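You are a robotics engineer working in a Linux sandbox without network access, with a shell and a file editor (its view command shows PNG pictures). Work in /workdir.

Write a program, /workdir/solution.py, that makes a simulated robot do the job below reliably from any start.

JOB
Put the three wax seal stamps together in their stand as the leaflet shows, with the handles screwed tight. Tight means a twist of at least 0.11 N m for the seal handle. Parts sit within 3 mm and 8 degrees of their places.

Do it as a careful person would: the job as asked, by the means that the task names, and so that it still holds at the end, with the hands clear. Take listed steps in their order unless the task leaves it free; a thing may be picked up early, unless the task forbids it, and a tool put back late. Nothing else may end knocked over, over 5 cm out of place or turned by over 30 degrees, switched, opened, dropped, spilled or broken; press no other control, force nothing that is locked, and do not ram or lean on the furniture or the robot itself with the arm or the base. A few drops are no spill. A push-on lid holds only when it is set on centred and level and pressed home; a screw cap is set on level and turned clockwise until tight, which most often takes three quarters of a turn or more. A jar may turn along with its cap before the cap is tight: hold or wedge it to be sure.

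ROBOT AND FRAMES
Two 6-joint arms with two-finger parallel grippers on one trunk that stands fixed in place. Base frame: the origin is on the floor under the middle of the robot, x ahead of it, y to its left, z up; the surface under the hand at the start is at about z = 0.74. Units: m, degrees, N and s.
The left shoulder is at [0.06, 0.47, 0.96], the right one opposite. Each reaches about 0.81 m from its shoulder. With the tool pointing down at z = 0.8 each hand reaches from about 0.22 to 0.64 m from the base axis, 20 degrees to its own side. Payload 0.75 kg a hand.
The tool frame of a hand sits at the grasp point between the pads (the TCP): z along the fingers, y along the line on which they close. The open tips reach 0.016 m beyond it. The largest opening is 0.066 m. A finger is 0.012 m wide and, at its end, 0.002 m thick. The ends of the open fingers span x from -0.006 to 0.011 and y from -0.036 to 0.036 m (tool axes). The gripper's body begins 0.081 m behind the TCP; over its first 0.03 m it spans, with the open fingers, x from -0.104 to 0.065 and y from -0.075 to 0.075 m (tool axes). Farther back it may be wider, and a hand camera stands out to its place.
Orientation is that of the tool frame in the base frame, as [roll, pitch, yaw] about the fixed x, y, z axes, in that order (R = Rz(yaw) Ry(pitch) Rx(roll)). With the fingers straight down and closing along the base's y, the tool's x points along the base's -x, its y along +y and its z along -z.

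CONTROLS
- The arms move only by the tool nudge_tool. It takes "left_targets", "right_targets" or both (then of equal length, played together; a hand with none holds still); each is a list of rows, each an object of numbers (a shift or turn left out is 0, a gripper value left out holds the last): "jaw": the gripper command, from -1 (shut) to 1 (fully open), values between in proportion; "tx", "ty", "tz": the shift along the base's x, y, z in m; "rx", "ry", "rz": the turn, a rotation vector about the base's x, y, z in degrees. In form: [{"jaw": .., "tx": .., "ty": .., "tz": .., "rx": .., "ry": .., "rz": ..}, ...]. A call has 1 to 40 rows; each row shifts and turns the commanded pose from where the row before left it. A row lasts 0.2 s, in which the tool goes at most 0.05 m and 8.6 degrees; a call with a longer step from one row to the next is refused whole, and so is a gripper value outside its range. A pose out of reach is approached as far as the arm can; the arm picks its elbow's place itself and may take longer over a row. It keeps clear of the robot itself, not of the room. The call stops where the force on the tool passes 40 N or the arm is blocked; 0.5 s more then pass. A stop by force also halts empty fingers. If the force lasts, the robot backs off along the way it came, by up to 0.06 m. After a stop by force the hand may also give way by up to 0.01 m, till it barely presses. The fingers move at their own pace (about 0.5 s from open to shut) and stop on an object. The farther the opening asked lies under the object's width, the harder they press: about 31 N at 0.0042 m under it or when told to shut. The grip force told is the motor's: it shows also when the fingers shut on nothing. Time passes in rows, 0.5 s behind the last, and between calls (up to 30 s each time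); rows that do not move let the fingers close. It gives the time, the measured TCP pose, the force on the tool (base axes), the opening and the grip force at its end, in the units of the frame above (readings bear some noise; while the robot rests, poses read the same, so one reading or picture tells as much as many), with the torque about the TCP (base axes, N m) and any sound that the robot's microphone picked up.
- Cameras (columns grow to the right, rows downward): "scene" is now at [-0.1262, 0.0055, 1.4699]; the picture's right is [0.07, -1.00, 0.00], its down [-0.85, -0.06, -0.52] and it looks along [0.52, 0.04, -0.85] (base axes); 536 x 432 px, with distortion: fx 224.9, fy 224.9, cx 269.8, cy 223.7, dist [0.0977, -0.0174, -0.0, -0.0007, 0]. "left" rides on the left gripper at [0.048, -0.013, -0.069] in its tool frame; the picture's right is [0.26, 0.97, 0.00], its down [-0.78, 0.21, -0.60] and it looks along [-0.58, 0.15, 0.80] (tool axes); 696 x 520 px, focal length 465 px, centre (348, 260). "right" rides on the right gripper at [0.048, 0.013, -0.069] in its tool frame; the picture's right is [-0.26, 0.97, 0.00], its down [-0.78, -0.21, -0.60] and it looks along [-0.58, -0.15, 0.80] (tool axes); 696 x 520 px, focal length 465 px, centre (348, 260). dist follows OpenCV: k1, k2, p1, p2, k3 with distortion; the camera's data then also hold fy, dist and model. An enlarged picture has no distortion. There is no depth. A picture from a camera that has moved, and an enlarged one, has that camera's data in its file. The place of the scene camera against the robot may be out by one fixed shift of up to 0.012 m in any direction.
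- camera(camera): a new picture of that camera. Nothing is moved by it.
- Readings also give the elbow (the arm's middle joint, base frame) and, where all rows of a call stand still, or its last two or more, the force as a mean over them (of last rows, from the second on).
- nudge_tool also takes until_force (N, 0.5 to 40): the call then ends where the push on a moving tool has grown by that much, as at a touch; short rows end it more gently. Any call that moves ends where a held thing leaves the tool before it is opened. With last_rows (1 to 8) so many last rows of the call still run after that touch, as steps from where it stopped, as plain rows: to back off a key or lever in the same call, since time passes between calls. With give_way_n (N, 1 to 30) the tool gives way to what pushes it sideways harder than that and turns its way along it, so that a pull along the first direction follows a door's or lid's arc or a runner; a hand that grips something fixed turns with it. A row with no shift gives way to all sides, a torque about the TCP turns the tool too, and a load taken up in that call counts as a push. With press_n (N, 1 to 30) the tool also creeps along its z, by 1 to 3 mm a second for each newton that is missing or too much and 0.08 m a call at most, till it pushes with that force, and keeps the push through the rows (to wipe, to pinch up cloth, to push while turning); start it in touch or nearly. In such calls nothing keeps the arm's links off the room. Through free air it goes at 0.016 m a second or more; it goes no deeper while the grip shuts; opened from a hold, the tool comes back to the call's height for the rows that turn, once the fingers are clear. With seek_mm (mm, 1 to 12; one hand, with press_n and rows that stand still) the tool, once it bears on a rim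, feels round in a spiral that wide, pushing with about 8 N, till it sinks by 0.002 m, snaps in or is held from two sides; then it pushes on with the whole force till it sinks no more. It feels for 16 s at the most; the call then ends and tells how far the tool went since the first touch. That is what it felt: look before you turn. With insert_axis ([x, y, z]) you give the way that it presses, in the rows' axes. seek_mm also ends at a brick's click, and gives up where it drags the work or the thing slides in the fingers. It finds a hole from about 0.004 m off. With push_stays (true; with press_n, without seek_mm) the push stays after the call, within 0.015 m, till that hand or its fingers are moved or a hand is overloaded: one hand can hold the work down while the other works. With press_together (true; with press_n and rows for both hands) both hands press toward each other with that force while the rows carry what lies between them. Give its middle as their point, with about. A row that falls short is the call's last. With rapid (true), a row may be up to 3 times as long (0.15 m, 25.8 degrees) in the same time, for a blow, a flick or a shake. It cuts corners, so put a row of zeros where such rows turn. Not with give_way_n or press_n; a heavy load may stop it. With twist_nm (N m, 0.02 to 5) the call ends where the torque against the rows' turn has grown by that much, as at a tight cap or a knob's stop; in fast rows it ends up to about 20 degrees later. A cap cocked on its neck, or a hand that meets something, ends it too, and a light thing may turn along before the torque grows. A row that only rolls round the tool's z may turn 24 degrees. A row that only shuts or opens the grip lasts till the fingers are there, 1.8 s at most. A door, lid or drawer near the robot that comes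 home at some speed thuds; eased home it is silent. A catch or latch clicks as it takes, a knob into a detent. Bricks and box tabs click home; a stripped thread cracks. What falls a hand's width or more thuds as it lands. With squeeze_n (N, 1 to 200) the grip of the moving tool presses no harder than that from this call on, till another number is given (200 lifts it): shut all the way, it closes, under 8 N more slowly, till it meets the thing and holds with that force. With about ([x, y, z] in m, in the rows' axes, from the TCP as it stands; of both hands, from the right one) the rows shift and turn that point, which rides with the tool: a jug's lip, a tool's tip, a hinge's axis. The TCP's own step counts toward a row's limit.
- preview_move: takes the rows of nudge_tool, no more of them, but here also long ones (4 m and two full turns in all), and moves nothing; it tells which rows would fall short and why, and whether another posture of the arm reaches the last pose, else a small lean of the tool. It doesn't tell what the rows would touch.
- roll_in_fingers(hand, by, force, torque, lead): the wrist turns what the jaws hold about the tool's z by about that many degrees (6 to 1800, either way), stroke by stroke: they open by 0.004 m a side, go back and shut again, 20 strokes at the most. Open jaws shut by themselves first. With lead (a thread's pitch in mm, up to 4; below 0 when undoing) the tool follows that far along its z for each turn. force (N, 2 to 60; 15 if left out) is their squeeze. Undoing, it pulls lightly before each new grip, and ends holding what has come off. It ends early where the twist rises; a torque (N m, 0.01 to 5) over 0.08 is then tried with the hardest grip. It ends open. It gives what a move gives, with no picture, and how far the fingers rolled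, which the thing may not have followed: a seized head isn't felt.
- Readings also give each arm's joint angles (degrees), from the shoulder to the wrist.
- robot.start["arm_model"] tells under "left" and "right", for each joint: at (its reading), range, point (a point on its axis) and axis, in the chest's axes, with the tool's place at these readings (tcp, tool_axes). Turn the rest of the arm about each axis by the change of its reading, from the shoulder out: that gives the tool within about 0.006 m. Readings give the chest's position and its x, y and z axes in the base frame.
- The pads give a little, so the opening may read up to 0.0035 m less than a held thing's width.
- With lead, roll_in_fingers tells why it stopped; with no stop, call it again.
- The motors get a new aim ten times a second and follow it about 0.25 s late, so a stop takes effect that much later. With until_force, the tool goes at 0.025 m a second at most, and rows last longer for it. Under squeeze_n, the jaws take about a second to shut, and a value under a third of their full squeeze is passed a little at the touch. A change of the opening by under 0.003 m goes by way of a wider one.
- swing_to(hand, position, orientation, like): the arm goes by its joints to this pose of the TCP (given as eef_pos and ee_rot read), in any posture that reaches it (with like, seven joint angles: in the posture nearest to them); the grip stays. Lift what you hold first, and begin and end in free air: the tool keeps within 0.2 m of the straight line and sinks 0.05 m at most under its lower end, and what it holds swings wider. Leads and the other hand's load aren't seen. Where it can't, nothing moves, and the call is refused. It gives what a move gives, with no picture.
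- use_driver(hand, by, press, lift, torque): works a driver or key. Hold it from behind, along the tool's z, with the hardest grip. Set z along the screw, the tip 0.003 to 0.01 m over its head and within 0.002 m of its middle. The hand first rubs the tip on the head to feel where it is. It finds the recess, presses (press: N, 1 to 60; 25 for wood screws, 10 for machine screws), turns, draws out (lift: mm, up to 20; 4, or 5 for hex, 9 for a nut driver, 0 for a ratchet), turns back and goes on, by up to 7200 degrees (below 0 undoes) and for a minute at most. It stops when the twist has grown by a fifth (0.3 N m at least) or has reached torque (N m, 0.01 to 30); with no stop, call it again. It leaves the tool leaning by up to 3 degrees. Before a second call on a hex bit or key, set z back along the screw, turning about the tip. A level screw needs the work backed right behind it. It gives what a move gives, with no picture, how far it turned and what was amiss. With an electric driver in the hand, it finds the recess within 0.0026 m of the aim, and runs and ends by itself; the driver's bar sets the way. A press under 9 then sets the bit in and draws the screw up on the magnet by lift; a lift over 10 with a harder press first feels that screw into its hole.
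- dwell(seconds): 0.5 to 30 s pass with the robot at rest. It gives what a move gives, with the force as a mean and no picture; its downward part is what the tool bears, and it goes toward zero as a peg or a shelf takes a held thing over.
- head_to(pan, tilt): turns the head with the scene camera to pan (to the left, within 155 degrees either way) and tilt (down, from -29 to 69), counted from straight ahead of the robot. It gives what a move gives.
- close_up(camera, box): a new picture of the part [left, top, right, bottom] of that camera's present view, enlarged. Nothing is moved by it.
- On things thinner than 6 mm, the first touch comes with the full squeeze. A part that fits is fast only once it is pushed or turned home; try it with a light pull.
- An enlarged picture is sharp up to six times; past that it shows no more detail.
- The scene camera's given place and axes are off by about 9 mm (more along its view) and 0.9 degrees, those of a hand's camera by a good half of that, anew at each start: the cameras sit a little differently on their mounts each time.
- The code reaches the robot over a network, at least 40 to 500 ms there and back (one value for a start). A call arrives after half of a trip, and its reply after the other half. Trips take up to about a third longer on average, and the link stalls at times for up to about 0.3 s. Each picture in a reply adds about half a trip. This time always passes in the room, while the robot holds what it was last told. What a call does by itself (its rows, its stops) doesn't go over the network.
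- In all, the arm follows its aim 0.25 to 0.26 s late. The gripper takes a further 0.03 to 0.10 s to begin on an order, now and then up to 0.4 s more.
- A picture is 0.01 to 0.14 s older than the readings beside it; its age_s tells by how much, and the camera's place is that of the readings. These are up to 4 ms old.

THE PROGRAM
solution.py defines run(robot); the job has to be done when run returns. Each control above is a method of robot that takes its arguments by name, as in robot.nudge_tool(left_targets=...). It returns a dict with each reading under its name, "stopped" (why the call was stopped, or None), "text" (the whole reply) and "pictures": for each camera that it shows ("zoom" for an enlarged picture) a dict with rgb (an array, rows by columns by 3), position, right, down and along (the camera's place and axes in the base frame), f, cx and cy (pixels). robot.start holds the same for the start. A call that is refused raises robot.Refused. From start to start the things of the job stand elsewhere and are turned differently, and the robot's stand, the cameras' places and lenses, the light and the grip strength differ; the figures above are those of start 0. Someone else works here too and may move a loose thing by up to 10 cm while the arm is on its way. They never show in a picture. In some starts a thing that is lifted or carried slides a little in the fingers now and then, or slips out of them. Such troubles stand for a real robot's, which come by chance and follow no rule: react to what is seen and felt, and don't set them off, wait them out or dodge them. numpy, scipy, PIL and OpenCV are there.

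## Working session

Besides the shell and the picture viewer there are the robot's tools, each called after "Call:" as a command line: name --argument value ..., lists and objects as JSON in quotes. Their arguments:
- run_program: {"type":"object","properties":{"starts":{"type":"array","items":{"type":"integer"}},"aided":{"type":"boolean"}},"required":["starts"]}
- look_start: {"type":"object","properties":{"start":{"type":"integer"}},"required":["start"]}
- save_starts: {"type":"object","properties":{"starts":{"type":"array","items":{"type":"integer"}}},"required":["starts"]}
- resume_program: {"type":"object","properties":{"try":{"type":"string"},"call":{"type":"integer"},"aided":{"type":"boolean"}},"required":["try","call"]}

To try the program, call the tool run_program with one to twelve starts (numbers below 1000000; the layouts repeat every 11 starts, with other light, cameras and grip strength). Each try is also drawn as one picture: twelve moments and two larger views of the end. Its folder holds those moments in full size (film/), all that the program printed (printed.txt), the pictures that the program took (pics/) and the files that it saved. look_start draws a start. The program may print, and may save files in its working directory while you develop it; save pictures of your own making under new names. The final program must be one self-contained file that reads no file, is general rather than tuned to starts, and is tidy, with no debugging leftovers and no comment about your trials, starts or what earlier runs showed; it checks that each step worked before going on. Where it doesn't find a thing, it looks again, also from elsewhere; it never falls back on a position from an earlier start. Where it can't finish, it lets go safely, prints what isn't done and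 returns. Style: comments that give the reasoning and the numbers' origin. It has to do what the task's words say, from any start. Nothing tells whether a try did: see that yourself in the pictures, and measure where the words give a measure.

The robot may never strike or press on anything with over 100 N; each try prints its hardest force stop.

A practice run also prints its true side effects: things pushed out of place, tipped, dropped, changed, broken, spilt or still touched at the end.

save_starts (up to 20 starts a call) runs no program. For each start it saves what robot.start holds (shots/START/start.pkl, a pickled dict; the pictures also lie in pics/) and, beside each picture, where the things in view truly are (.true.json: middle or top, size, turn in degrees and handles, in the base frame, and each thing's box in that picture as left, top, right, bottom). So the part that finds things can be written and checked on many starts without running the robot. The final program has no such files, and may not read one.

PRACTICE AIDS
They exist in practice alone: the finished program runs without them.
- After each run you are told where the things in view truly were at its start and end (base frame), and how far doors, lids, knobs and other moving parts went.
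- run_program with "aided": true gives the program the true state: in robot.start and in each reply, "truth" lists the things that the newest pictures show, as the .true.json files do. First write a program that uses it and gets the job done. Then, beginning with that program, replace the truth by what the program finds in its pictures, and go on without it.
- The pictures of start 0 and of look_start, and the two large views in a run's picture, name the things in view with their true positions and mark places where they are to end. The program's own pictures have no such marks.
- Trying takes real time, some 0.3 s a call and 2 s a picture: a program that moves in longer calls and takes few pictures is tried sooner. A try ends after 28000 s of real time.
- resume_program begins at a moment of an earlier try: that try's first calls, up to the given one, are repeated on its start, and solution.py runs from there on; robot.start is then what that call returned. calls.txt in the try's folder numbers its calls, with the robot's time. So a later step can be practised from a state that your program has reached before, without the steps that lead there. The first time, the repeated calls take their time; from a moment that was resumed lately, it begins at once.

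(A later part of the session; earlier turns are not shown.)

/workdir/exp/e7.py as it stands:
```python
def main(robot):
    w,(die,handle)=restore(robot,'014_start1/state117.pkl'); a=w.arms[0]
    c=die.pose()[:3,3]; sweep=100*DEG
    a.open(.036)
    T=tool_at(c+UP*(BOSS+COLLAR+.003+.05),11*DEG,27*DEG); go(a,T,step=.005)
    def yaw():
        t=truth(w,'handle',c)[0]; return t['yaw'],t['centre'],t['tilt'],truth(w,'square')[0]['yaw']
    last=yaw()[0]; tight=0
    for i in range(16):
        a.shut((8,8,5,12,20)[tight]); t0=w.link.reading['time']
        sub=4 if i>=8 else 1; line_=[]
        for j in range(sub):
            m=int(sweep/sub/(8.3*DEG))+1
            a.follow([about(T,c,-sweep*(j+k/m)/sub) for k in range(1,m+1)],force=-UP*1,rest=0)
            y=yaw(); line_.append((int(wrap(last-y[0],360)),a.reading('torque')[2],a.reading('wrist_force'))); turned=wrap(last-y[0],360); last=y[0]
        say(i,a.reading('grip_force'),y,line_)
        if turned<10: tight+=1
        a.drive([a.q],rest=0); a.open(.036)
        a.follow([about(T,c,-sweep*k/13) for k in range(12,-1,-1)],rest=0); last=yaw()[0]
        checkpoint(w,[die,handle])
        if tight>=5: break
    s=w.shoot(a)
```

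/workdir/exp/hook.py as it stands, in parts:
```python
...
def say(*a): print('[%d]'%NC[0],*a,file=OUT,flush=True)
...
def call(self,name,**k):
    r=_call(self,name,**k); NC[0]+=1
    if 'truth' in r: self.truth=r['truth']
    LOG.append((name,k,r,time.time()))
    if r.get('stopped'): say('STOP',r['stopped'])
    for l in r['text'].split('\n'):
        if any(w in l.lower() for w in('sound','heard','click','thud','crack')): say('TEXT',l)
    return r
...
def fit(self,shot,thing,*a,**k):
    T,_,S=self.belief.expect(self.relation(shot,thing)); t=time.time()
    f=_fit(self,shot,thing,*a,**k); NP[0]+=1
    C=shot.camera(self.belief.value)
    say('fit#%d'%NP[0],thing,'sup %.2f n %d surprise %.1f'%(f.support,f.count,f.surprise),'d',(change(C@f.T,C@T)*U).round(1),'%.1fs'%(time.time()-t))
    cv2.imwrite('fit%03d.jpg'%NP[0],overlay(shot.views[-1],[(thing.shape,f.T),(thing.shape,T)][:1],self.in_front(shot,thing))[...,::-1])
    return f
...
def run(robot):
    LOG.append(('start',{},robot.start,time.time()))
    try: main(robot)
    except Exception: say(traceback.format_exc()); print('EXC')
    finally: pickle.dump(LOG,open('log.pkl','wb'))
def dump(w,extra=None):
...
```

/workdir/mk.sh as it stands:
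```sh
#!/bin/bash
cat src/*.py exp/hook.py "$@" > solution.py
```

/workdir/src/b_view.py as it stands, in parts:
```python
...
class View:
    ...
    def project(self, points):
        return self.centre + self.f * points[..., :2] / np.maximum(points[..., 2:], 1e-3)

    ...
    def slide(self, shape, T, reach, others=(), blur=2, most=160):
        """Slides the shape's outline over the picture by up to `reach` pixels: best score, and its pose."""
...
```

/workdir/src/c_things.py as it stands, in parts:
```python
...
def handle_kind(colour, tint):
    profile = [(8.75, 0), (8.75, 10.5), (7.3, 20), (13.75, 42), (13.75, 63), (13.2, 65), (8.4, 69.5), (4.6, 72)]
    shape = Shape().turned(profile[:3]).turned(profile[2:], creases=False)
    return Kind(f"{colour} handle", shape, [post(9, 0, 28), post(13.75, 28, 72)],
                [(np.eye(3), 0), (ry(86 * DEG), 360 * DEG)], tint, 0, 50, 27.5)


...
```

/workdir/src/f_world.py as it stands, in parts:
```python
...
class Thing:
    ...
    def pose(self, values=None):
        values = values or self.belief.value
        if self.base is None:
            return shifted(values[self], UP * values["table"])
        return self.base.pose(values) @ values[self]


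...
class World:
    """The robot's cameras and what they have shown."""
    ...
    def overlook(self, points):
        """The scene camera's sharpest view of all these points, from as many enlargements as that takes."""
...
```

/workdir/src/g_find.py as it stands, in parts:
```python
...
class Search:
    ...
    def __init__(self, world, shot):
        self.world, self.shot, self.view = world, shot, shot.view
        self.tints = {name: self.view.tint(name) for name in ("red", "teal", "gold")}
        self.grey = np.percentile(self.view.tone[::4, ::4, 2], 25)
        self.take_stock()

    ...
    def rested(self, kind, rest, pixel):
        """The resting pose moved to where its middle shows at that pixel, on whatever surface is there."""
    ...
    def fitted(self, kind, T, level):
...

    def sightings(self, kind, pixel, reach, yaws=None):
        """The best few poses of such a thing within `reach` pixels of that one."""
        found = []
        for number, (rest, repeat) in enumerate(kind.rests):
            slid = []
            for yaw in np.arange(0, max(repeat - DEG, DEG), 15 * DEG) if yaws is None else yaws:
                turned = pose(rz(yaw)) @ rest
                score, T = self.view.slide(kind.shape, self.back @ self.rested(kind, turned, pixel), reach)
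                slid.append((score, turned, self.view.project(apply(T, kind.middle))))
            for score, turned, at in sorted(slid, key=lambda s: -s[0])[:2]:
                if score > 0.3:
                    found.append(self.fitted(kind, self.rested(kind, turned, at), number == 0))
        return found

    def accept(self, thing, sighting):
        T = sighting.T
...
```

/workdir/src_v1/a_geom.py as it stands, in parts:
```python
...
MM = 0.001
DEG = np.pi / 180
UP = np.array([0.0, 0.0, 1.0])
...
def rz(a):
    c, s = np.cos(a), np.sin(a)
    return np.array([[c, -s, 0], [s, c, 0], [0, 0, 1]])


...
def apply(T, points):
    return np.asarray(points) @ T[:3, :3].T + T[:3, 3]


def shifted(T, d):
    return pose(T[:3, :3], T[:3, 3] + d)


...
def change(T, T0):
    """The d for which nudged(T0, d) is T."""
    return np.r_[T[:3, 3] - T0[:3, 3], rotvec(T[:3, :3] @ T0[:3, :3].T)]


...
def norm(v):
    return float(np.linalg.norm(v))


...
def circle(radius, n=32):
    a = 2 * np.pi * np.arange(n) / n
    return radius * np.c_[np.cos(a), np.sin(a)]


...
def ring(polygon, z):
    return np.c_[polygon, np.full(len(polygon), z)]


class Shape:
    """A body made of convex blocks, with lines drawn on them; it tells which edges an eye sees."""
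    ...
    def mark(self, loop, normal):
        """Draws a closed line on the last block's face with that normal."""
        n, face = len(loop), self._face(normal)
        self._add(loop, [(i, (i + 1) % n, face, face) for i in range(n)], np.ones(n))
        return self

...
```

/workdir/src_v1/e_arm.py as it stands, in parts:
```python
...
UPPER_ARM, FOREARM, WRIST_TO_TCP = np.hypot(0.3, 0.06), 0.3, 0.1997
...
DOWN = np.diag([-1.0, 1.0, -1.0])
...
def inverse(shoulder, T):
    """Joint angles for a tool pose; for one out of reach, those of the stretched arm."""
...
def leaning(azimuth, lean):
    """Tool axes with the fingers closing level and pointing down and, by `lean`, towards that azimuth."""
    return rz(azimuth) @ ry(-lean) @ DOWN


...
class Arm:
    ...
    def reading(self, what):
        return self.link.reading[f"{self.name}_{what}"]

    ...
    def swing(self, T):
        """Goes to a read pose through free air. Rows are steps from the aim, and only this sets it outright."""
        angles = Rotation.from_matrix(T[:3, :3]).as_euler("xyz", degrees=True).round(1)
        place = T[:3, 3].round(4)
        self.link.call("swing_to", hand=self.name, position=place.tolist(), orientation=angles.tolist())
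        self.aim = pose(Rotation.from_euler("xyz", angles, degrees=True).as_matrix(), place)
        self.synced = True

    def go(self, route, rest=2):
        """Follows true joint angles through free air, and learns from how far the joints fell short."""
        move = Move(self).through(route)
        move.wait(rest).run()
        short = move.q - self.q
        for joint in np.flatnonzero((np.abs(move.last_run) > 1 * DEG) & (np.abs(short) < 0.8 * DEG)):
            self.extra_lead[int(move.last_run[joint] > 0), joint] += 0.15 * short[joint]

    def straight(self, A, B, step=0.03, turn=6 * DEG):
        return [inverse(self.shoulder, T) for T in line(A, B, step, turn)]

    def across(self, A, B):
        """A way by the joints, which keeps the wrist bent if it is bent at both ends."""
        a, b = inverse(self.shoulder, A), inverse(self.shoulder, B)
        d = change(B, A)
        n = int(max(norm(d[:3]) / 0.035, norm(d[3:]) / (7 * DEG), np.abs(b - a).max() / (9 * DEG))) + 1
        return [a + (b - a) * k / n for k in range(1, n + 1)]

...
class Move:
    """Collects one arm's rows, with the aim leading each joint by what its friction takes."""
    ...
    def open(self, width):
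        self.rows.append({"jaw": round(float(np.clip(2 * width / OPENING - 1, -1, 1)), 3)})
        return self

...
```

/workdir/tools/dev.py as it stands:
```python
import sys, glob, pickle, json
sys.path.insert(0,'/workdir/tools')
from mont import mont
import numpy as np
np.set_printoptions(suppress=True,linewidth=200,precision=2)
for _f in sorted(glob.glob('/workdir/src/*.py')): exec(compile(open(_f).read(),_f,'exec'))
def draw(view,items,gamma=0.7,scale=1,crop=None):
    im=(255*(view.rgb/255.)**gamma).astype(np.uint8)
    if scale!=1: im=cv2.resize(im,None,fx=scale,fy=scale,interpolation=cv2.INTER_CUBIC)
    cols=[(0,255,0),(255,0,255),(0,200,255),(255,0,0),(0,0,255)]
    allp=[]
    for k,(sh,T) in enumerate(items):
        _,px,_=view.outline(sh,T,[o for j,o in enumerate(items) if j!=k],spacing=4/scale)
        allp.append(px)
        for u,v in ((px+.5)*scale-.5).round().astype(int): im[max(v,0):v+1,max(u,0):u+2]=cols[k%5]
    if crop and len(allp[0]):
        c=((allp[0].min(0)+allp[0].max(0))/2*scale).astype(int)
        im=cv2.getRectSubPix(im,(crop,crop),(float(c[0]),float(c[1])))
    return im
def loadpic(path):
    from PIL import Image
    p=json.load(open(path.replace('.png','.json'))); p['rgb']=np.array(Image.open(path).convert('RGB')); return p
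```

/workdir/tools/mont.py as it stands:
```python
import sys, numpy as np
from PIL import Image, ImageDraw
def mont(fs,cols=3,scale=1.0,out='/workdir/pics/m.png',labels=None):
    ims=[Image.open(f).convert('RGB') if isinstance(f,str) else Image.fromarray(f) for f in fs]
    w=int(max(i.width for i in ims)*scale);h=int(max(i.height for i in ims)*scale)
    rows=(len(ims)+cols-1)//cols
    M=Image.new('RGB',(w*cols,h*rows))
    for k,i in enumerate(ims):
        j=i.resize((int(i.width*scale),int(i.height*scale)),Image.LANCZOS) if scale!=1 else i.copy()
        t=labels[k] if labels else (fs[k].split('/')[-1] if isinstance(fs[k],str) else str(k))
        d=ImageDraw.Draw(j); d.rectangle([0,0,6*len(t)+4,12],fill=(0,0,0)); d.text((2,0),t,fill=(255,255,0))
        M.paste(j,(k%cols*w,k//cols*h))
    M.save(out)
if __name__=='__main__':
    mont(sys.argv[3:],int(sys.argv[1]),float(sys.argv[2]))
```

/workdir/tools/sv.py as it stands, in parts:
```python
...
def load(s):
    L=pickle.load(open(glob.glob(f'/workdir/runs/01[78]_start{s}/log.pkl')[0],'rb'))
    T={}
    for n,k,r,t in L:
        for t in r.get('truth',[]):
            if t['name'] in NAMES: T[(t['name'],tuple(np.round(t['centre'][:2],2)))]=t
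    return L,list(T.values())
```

View /workdir/pics/m.png

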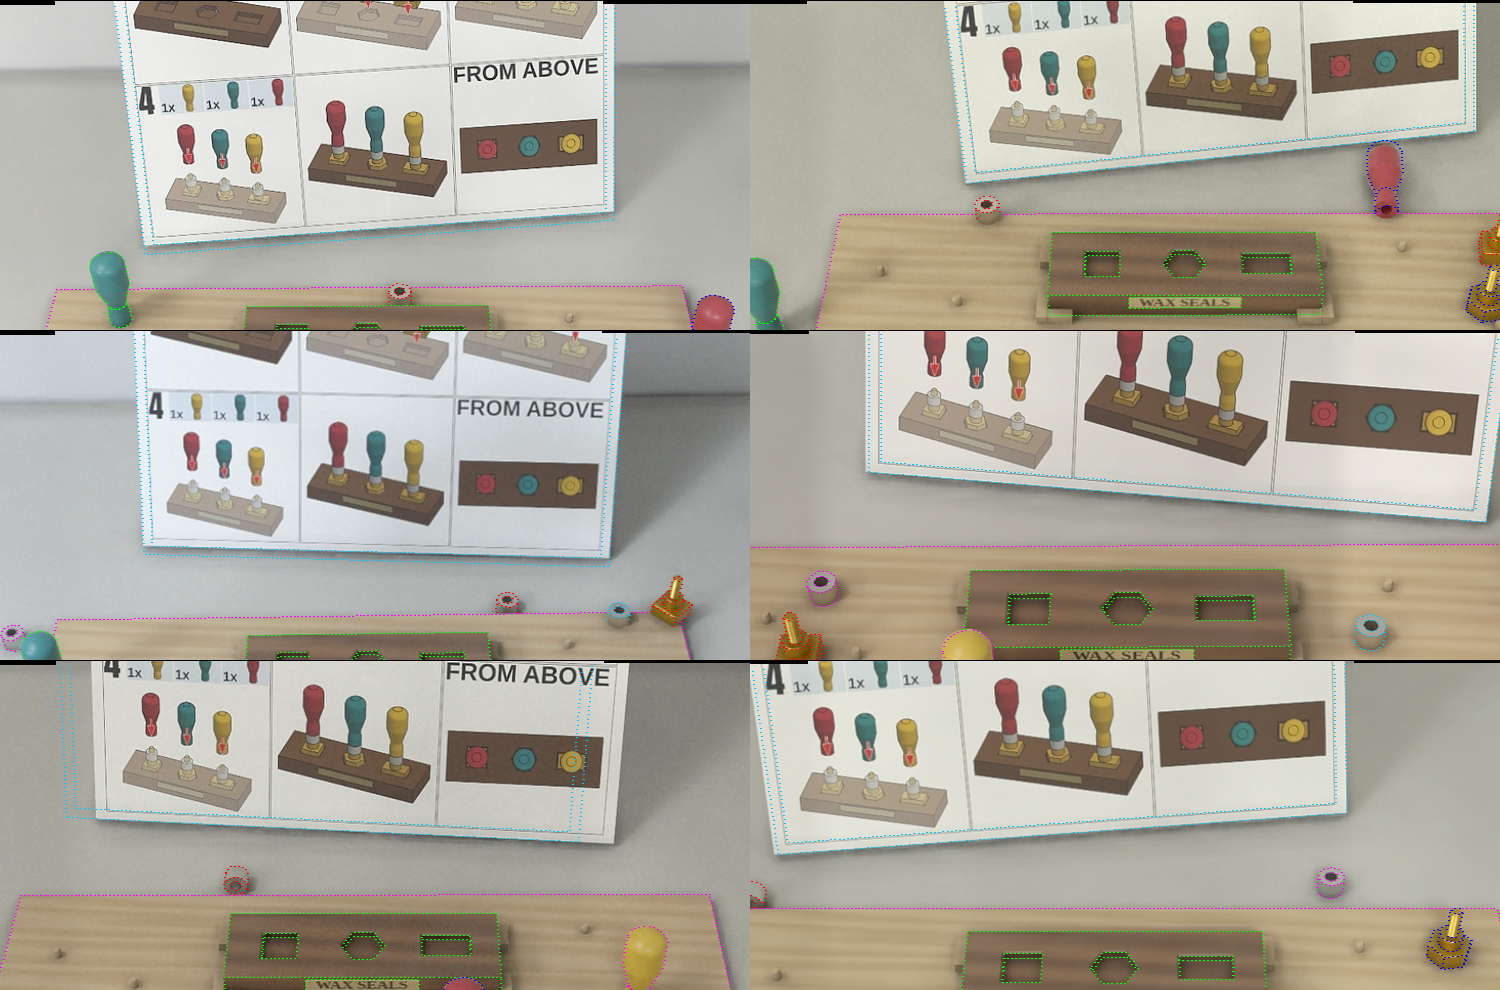

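```bash
cd /workdir; python3 - <<'E'
p='/workdir/src/g_find.py'; s=open(p).read()
a=s.index("            slid = []\n"); b=s.index("        return found\n\n    def accept")
s=s[:a]+'''            slid = [self.slid(kind, pose(rz(yaw)) @ rest, pixel, reach)
                    for yaw in (np.arange(0, max(repeat - DEG, DEG), 15 * DEG) if yaws is None else yaws)]
            for score, turned, at in sorted(slid, key=lambda s: -s[0])[:2]:
                if score > 0.3:
                    at = self.slid(kind, turned, at, reach / 2)[2]   # again, as it is seen from there
                    found.append(self.fitted(kind, self.rested(kind, turned, at), number == 0))
'''+s[b:]
s=s.replace('''    def sightings(self''','''    def slid(self, kind, rest, pixel, reach):
        score, T = self.view.slide(kind.shape, self.back @ self.rested(kind, rest, pixel), reach)
        return score, rest, self.view.project(apply(T, kind.middle))

    def sightings(self''')
open(p,'w').write(s)
p='/workdir/src/c_things.py'; s=open(p).read()
s=s.replace("Shape().turned(profile[:3]).turned(profile[2:], creases=False)","Shape().turned(profile[:3]).mark(ring(circle(4.3 * MM), 0), -UP).turned(profile[2:], creases=False)")
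open(p,'w').write(s)
p='/workdir/exp/hook.py'; s=open(p).read()
s=s.replace("shot.views[-1]","shot.view")
open(p,'w').write(s)
E
cat > exp/e10.py <<'E'
def main(robot):
    w=World(robot)
    for a in w.arms: a.swing(pose(DOWN,(.3,a.sign*.42,.98)))
    w.link.call('head_to',pan=0,tilt=48)
    a,b=w.arms; G=[]; F=[]
    Move(a).open(.036).run()
    for az,lean in ((-90,0),(-20,0),(70,0),(-90,40)):
        T=pose(leaning(az*DEG,lean*DEG),(.36,.1,.92)); a.go(a.across(a.pose(),T))
        c=apply(a.pose(),[0,0,-.08])
        s=w.overlook(c+np.array([[0,.12,.12],[0,-.12,-.12]]))
        G.append((s.view.rgb,s.view.f,s.view.centre,s.view.told,a.pose(),a.width))
    pickle.dump(G,open('G.pkl','wb'))
    def note(tag):
        q=a.q; F.append((q,inverse(a.shoulder,a.aim)-q,np.r_[a.reading('wrist_force'),a.reading('torque')]))
        say(tag,'reach %.3f'%norm(a.pose()[:3,3]-WRIST_TO_TCP*a.pose()[:3,2]-a.shoulder),'lead',F[-1][1]/DEG,'F',F[-1][2][:3],round(norm(F[-1][2][:3])))
    R=leaning(-5*DEG,35*DEG)
    for r in (.56,.58,.59,.595,.6):
        T=pose(R,a.shoulder+rz(-5*DEG)@[np.sqrt(r*r-.01**2),0,-.01]+WRIST_TO_TCP*R[:,2])
        try:
            B=shifted(T,-.05*R[:,2])
            a.go(a.across(a.pose(),B)); note('back')
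            for tag,X in (('in',T),('up',shifted(T,UP*.03)),('down',T),('out',B)):
                a.go(a.straight(a.pose(),X,.008)); note(tag); say('    miss',(change(X,a.pose())*U).round(1))
        except Halted as e:
            note('halt'); a.swing(pose(DOWN,(.4,.42,.98)))
    pickle.dump(F,open('F.pkl','wb'))
E
./mk.sh exp/e10.py; python3 tools/t1.py 30 25 | grep -v false
```

```text
30 True [0.73 0.03] 2.6 6.2s
    squ 0.44/0.28 e1 t0/0 y-1 | hex 0.50/0.34 e2 t0/0 y1 | obl 0.42/0.23 e1 t0/0 y-2 | col 0.62/0.00 e1 t0/0 | col 0.62/0.00 e0 t0/0 | col 0.43/0.00 e3 t91/90 | red 0.55/0.00 e1 t0/0 | tea 0.65/0.00 e1 t0/0 | yel 0.61/0.10 e1 t0/0
25 True [ 0.74 -0.06] 2.4 6.5s
    squ 0.44/0.35 e1 t0/0 y-1 | hex 0.42/0.33 e1 t0/0 y-1 | obl 0.37/0.21 e2 t0/0 y-0 | col 0.67/0.00 e1 t0/0 | col 0.49/0.00 e1 t89/90 | col 0.45/0.00 e0 t0/0 | red 0.27/0.00 e5 t85/95 | tea 0.68/0.00 e1 t0/0 | yel 0.69/0.11 e1 t0/0
```

Call:
run_program --starts '[24,28]' --aided true

```text
start 24: the program ran to its end; ended at 89 s after 45 calls; force stops 0; side effects: none; picture: runs/019_start24/film.png
truly, at the start (base frame, m): square seal die middle [0.549, -0.187, 0.77], turned -33.0 degrees; seal collar middle [0.384, 0.237, 0.746], turned 91.0 degrees; hexagonal seal die middle [0.58, 0.274, 0.77], turned 142.0 degrees; seal collar middle [0.481, -0.114, 0.755], turned -114.0 degrees; oblong seal die middle [0.345, 0.102, 0.761], turned 65.0 degrees; seal collar middle [0.439, -0.243, 0.755], turned 130.0 degrees; seal handle middle [0.379, -0.062, 0.753], turned 85.0 degrees; seal handle middle [0.315, 0.266, 0.776], turned 136.0 degrees; seal handle middle [0.452, 0.16, 0.785], turned 116.0 degrees; seal project board middle [0.515, 0.02, 0.748], turned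 -90.0 degrees; seal stand middle [0.54, 0.02, 0.76], turned -90.0 degrees
truly, at the end (base frame, m): square seal die middle [0.549, -0.187, 0.77], turned -33.0 degrees; seal collar middle [0.384, 0.237, 0.746], turned 91.0 degrees; hexagonal seal die middle [0.58, 0.274, 0.77], turned 142.0 degrees; seal collar middle [0.481, -0.114, 0.755], turned -114.0 degrees; oblong seal die middle [0.345, 0.102, 0.761], turned 65.0 degrees; seal collar middle [0.439, -0.243, 0.755], turned 130.0 degrees; seal handle middle [0.379, -0.062, 0.753], turned 85.0 degrees; seal handle middle [0.315, 0.266, 0.776], turned 136.0 degrees; seal handle middle [0.452, 0.16, 0.785], turned 116.0 degrees; wax seal leaflet middle [0.793, 0.012, 0.873], turned -86.0 degrees

start 28: the program ran to its end; ended at 74 s after 43 calls; force stops 1, the hardest at 40 N; side effects: none; picture: runs/019_start28/film.png
truly, at the start (base frame, m): square seal die middle [0.516, 0.219, 0.77], turned 88.0 degrees; seal collar middle [0.532, -0.129, 0.755], turned -12.0 degrees; hexagonal seal die middle [0.356, -0.123, 0.761], turned -100.0 degrees; seal collar middle [0.571, 0.212, 0.755], turned 135.0 degrees; oblong seal die middle [0.369, -0.011, 0.761], turned 115.0 degrees; seal collar middle [0.384, -0.196, 0.746], turned 180.0 degrees; seal handle middle [0.561, -0.234, 0.785], turned 24.0 degrees; seal handle middle [0.337, 0.158, 0.776], turned -169.0 degrees; seal handle middle [0.47, 0.109, 0.785], turned -163.0 degrees; seal project board middle [0.515, 0.02, 0.748], turned -90.0 degrees; seal stand middle [0.54, 0.02, 0.76], turned -90.0 degrees
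truly, at the end (base frame, m): square seal die middle [0.516, 0.219, 0.77], turned 88.0 degrees; seal collar middle [0.532, -0.129, 0.755], turned -12.0 degrees; hexagonal seal die middle [0.356, -0.123, 0.761], turned -100.0 degrees; seal collar middle [0.571, 0.212, 0.755], turned 135.0 degrees; oblong seal die middle [0.369, -0.011, 0.761], turned 115.0 degrees; seal collar middle [0.384, -0.196, 0.746], turned 180.0 degrees; seal handle middle [0.561, -0.234, 0.785], turned 24.0 degrees; seal handle middle [0.337, 0.158, 0.776], turned -169.0 degrees; seal handle middle [0.47, 0.109, 0.785], turned -163.0 degrees
```

```bash
cd /workdir; cat runs/019_start24/dbg.txt; grep -v miss runs/019_start28/dbg.txt | tail -15
```

```text
[21] back reach 0.531 lead [ 0.05 -0.03 -1.4   0.56 -0.03 -0.66] F [-20.    1.4   2.9] 20
[22] in reach 0.560 lead [-0.2  -0.4  -0.92  0.3   0.07 -0.38] F [-24.9   4.    3.4] 25
[22]     miss [ 0.1 -0.5  0.4 -0.  -0.1 -0. ]
[23] up reach 0.561 lead [ 0.04 -3.3  -0.72 -0.18 -0.04  0.55] F [-2.6 -0.2 -8.1] 9
[23]     miss [-0.1  1.5  0.5  0.1 -0.1 -0.3]
[24] down reach 0.559 lead [ 0.19 -0.44 -0.28 -0.62 -0.28  0.66] F [-7.3  0.   3.9] 8
[24]     miss [ 2.3 -0.5  3.7 -0.1 -0.5 -0.2]
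[25] out reach 0.533 lead [ 0.07 -3.24  0.48  0.02 -0.7  -0.08] F [21.7 -3.4 -6. ] 23
[25]     miss [-0.1 -0.5  1.   0.1 -0.3  0.1]
[26] back reach 0.552 lead [-0.25 -0.28 -0.98  0.36  0.07 -0.47] F [-23.6   2.3   1.8] 24
[27] in reach 0.580 lead [-0.24 -0.35 -1.15  0.33  0.17 -0.42] F [-29.2   3.1   4.6] 30
[27]     miss [ 0.5 -0.9  0.7 -0.  -0.1  0. ]
[28] up reach 0.581 lead [-0.08 -3.56 -0.26  0.11 -0.45 -0.04] F [-1.2  0.6 -8.2] 8
[28]     miss [-0.8  0.7 -1.  -0.  -0.1 -0.1]
[29] down reach 0.579 lead [ 0.19 -0.14 -0.63 -0.08  0.05  0.21] F [ 6.5 -1.1  4.1] 8
[29]     miss [ 1.9  0.7  1.9  0.1 -0.2  0. ]
[30] out reach 0.552 lead [ 0.06 -3.25  0.31  0.2  -0.45 -0.3 ] F [25.6 -2.1 -5.6] 26
[30]     miss [-0.2 -1.2  0.1 -0.2 -0.1  0.1]
[31] back reach 0.562 lead [-0.22 -0.47 -1.06  0.16  0.55 -0.55] F [-23.7   2.5   1.8] 24
[32] in reach 0.591 lead [-0.14 -0.64 -0.54  0.33 -0.2  -0.42] F [-32.1   4.1   3.3] 33
[32]     miss [-0.2  0.4  0.4 -0.  -0.1  0.1]
[33] up reach 0.589 lead [-0.   -2.95 -1.24 -0.08 -0.03 -0.15] F [-3.6 -0.8 -8.4] 9
[33]     miss [ 2.1  0.  -0.1 -0.3 -0.4  0. ]
[34] down reach 0.590 lead [ 0.06 -0.26 -1.17 -0.2   0.18  0.11] F [-32.1   1.8   4. ] 32
[34]     miss [-0.9 -0.9 -1.3  0.   0.4  0. ]
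[35] out reach 0.562 lead [-0.25 -3.27  0.12  0.35 -0.06 -0.45] F [27.6 -1.7 -5.3] 28
[35]     miss [ 0.  -0.9  1.2 -0.   0.  -0. ]
[36] back reach 0.566 lead [-0.17 -0.32 -1.43  0.02  0.8  -0.2 ] F [-26.6   3.3   1.5] 27
[37] in reach 0.595 lead [-0.14 -0.29 -1.06 -0.14 -0.2   0.02] F [-26.9   2.5   3.9] 27
[37]     miss [ 1.   0.5 -0.2 -0.  -0.3  0.2]
[38] up reach 0.594 lead [-0.07 -2.71 -2.23  0.3   0.75 -0.22] F [-2.2 -0.7 -8.3] 9
[38]     miss [ 1.   0.3 -0.9  0.1  0.1 -0. ]
[39] down reach 0.595 lead [-0.01 -0.36 -1.2   0.11  0.06  0.26] F [-27.6   3.1   4.9] 28
[39]     miss [-0.1 -0.4  0.5 -0.1  0.1 -0.1]
[40] out reach 0.566 lead [ 0.04 -3.12 -0.32 -0.68  0.23  0.48] F [29.6 -1.7 -6.2] 30
[40]     miss [ 1.1  0.1  2.6 -0.3 -0.1  0. ]
[41] back reach 0.571 lead [ 0.23 -0.09 -1.74 -0.19  0.57  0.24] F [-27.7   0.7   2.2] 28
[42] in reach 0.598 lead [ 0.08  1.16 -3.93  0.4   1.45 -0.1 ] F [-32.1   1.9   4.7] 32
[42]     miss [ 2.4 -0.9 -1.1 -0.  -0.1  0.1]
[43] up reach 0.601 lead [-0.2  -3.12 -0.76  0.24 -0.1  -0.41] F [-7.3  0.8 -6.8] 10
[43]     miss [-0.8 -0.6 -4.3 -0.1  0.2  0. ]
[44] down reach 0.598 lead [-0.11  1.17 -3.17 -0.11  1.   -0.17] F [-0.7 -0.3  3.8] 4
[44]     miss [ 1.7 -0.2 -3.  -0.2  0.1 -0. ]
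[45] out reach 0.572 lead [ 0.12 -3.13  0.02 -0.3  -0.32  0.43] F [30.5 -4.  -4.6] 31
[45]     miss [ 1.1  0.9  1.   0.1 -0.3 -0. ]
[29] down reach 0.578 lead [-0.07 -0.33 -1.11 -0.21 -0.08  0.08] F [-20.4   2.    5. ] 21
[30] out reach 0.552 lead [ 0.03 -3.11 -0.08 -0.02 -0.42 -0.04] F [23.7 -1.5 -4.6] 24
[31] back reach 0.562 lead [-0.13 -0.39 -0.96 -0.09  0.15  0.1 ] F [-20.9   2.6   1. ] 21
[32] in reach 0.591 lead [ 0.02 -0.73 -0.3   0.06 -0.22  0.05] F [-26.8   2.    4.1] 27
[33] up reach 0.590 lead [-0.28 -3.33 -0.49  0.18  0.1  -0.31] F [ 9.9 -0.8 -7.1] 12
[34] down reach 0.591 lead [-0.11 -0.72 -0.42  0.29 -0.04 -0.34] F [ 7.5 -1.   1.2] 8
[35] out reach 0.561 lead [ 0.16 -3.05 -0.66 -0.2   0.43  0.03] F [23.1 -2.2 -5.9] 24
[36] back reach 0.567 lead [-0.08 -0.47 -0.81 -0.    0.02 -0.11] F [-16.5   1.4   2.9] 17
[37] in reach 0.595 lead [-0.2   0.88 -1.26  0.21  0.19 -0.34] F [-37.8   3.5   6.9] 39
[38] up reach 0.595 lead [-0.19 -2.91 -1.    0.11  0.26 -0.19] F [-2.6  0.  -6.2] 7
[39] down reach 0.595 lead [-0.02  1.01 -1.11 -0.37 -0.15  0.24] F [-36.6   4.5   9. ] 38
[40] out reach 0.567 lead [ 0.19 -3.19 -0.08 -0.07 -0.26  0.13] F [23.9 -3.1 -4.8] 25
[41] back reach 0.573 lead [ 0.07 -0.51 -0.54  0.39 -0.02 -0.38] F [-23.2   1.4   1.7] 23
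[42] STOP stopped in row 9 (left hand): the force on the tool passed its limit at 40 N (the readings are from after the stop); the commanded pose is now the measured one
[42] halt reach 0.596 lead [-0. -0.  0.  0. -0. -0.] F [19.  -1.2 -2.2] 19
```

```bash
cd /workdir; cat > tools/g7.py <<'E'
from dev import *
G=pickle.load(open('/workdir/runs/019_start28/G.pkl','rb'))
ims=[]
for rgb,f,c,told,T,wd in G:
    im=(255*(rgb/255.)**.55).astype(np.uint8); ims.append(im[...,::-1]); print(im.shape,f)
h=max(i.shape[0] for i in ims); w=max(i.shape[1] for i in ims)
ims=[np.pad(i,((0,h-i.shape[0]),(0,w-i.shape[1]),(0,0))) for i in ims]
cv2.imwrite('/workdir/pics/m.png',cv2.resize(np.vstack([np.hstack(ims[:2]),np.hstack(ims[2:])]),None,fx=.85,fy=.85,interpolation=cv2.INTER_AREA))
E
python3 tools/g7.py
```

```text
(441, 1051, 3) 1583.9
(441, 1052, 3) 1583.9
(441, 1051, 3) 1583.9
(441, 1048, 3) 1587.3
```

View /workdir/pics/m.png

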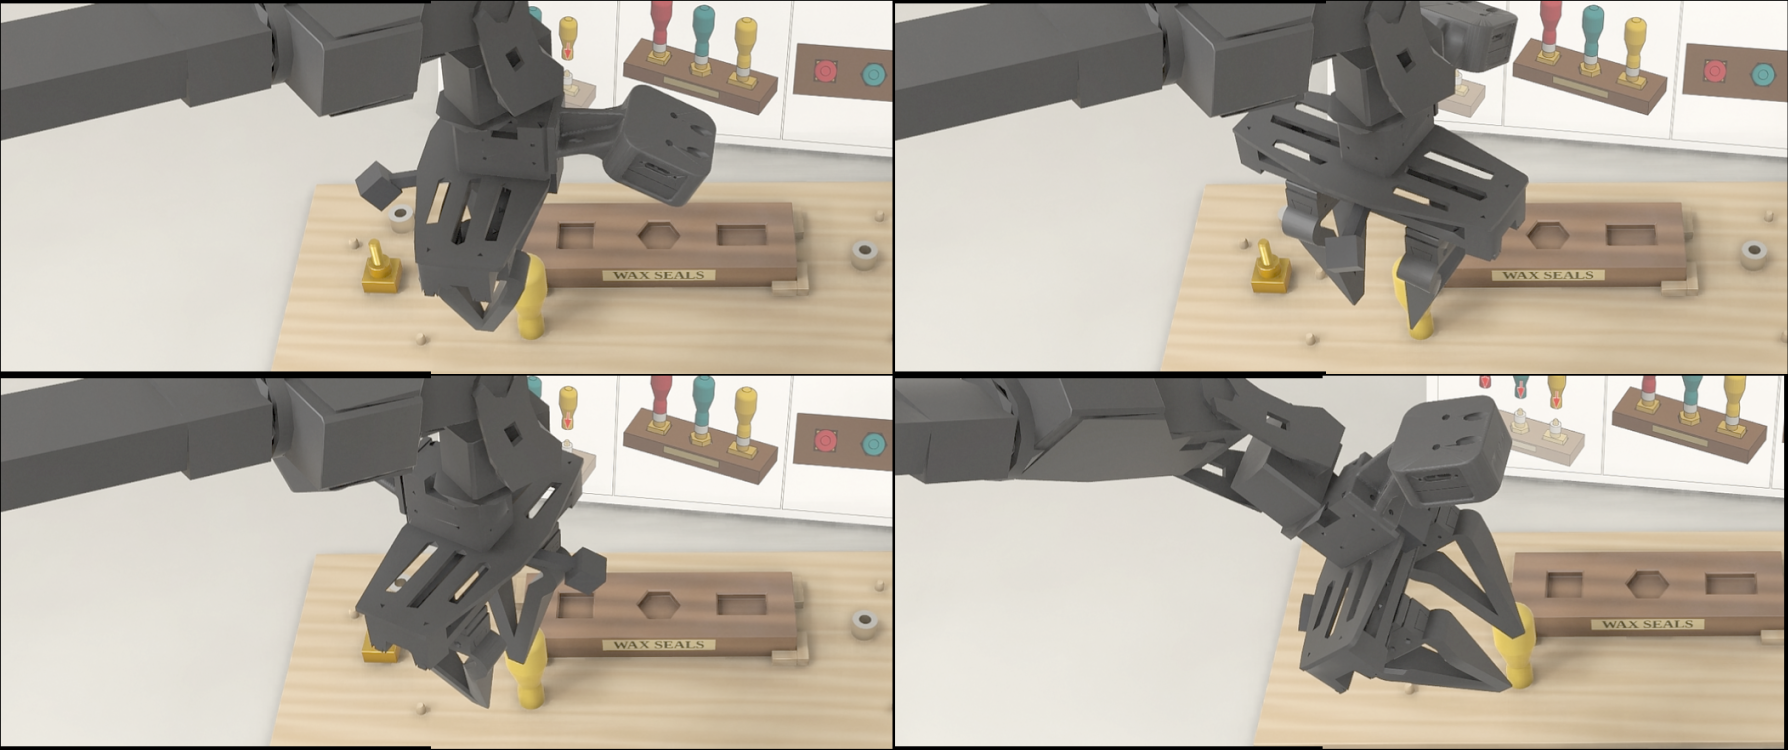

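```bash
cd /workdir; ls; wc -l src/* exp/*; cat mk.sh
```

```text
dbg.txt
exp
mk.sh
pics
runs
shots
solution.py
src
src_v1
start0
tools
  212 src/a_geom.py
  209 src/b_view.py
  138 src/c_things.py
   77 src/d_belief.py
  216 src/e_arm.py
  174 src/f_world.py
  169 src/g_find.py
   60 exp/base.py
   26 exp/e10.py
   47 exp/e3.py
   35 exp/e3b.py
   31 exp/e4.py
   22 exp/e5.py
   22 exp/e6.py
   22 exp/e7.py
   22 exp/e8.py
   16 exp/e9.py
   74 exp/hook.py
   80 exp/lib6.py
 1652 total
#!/bin/bash
cat src/*.py exp/hook.py "$@" > solution.py
```

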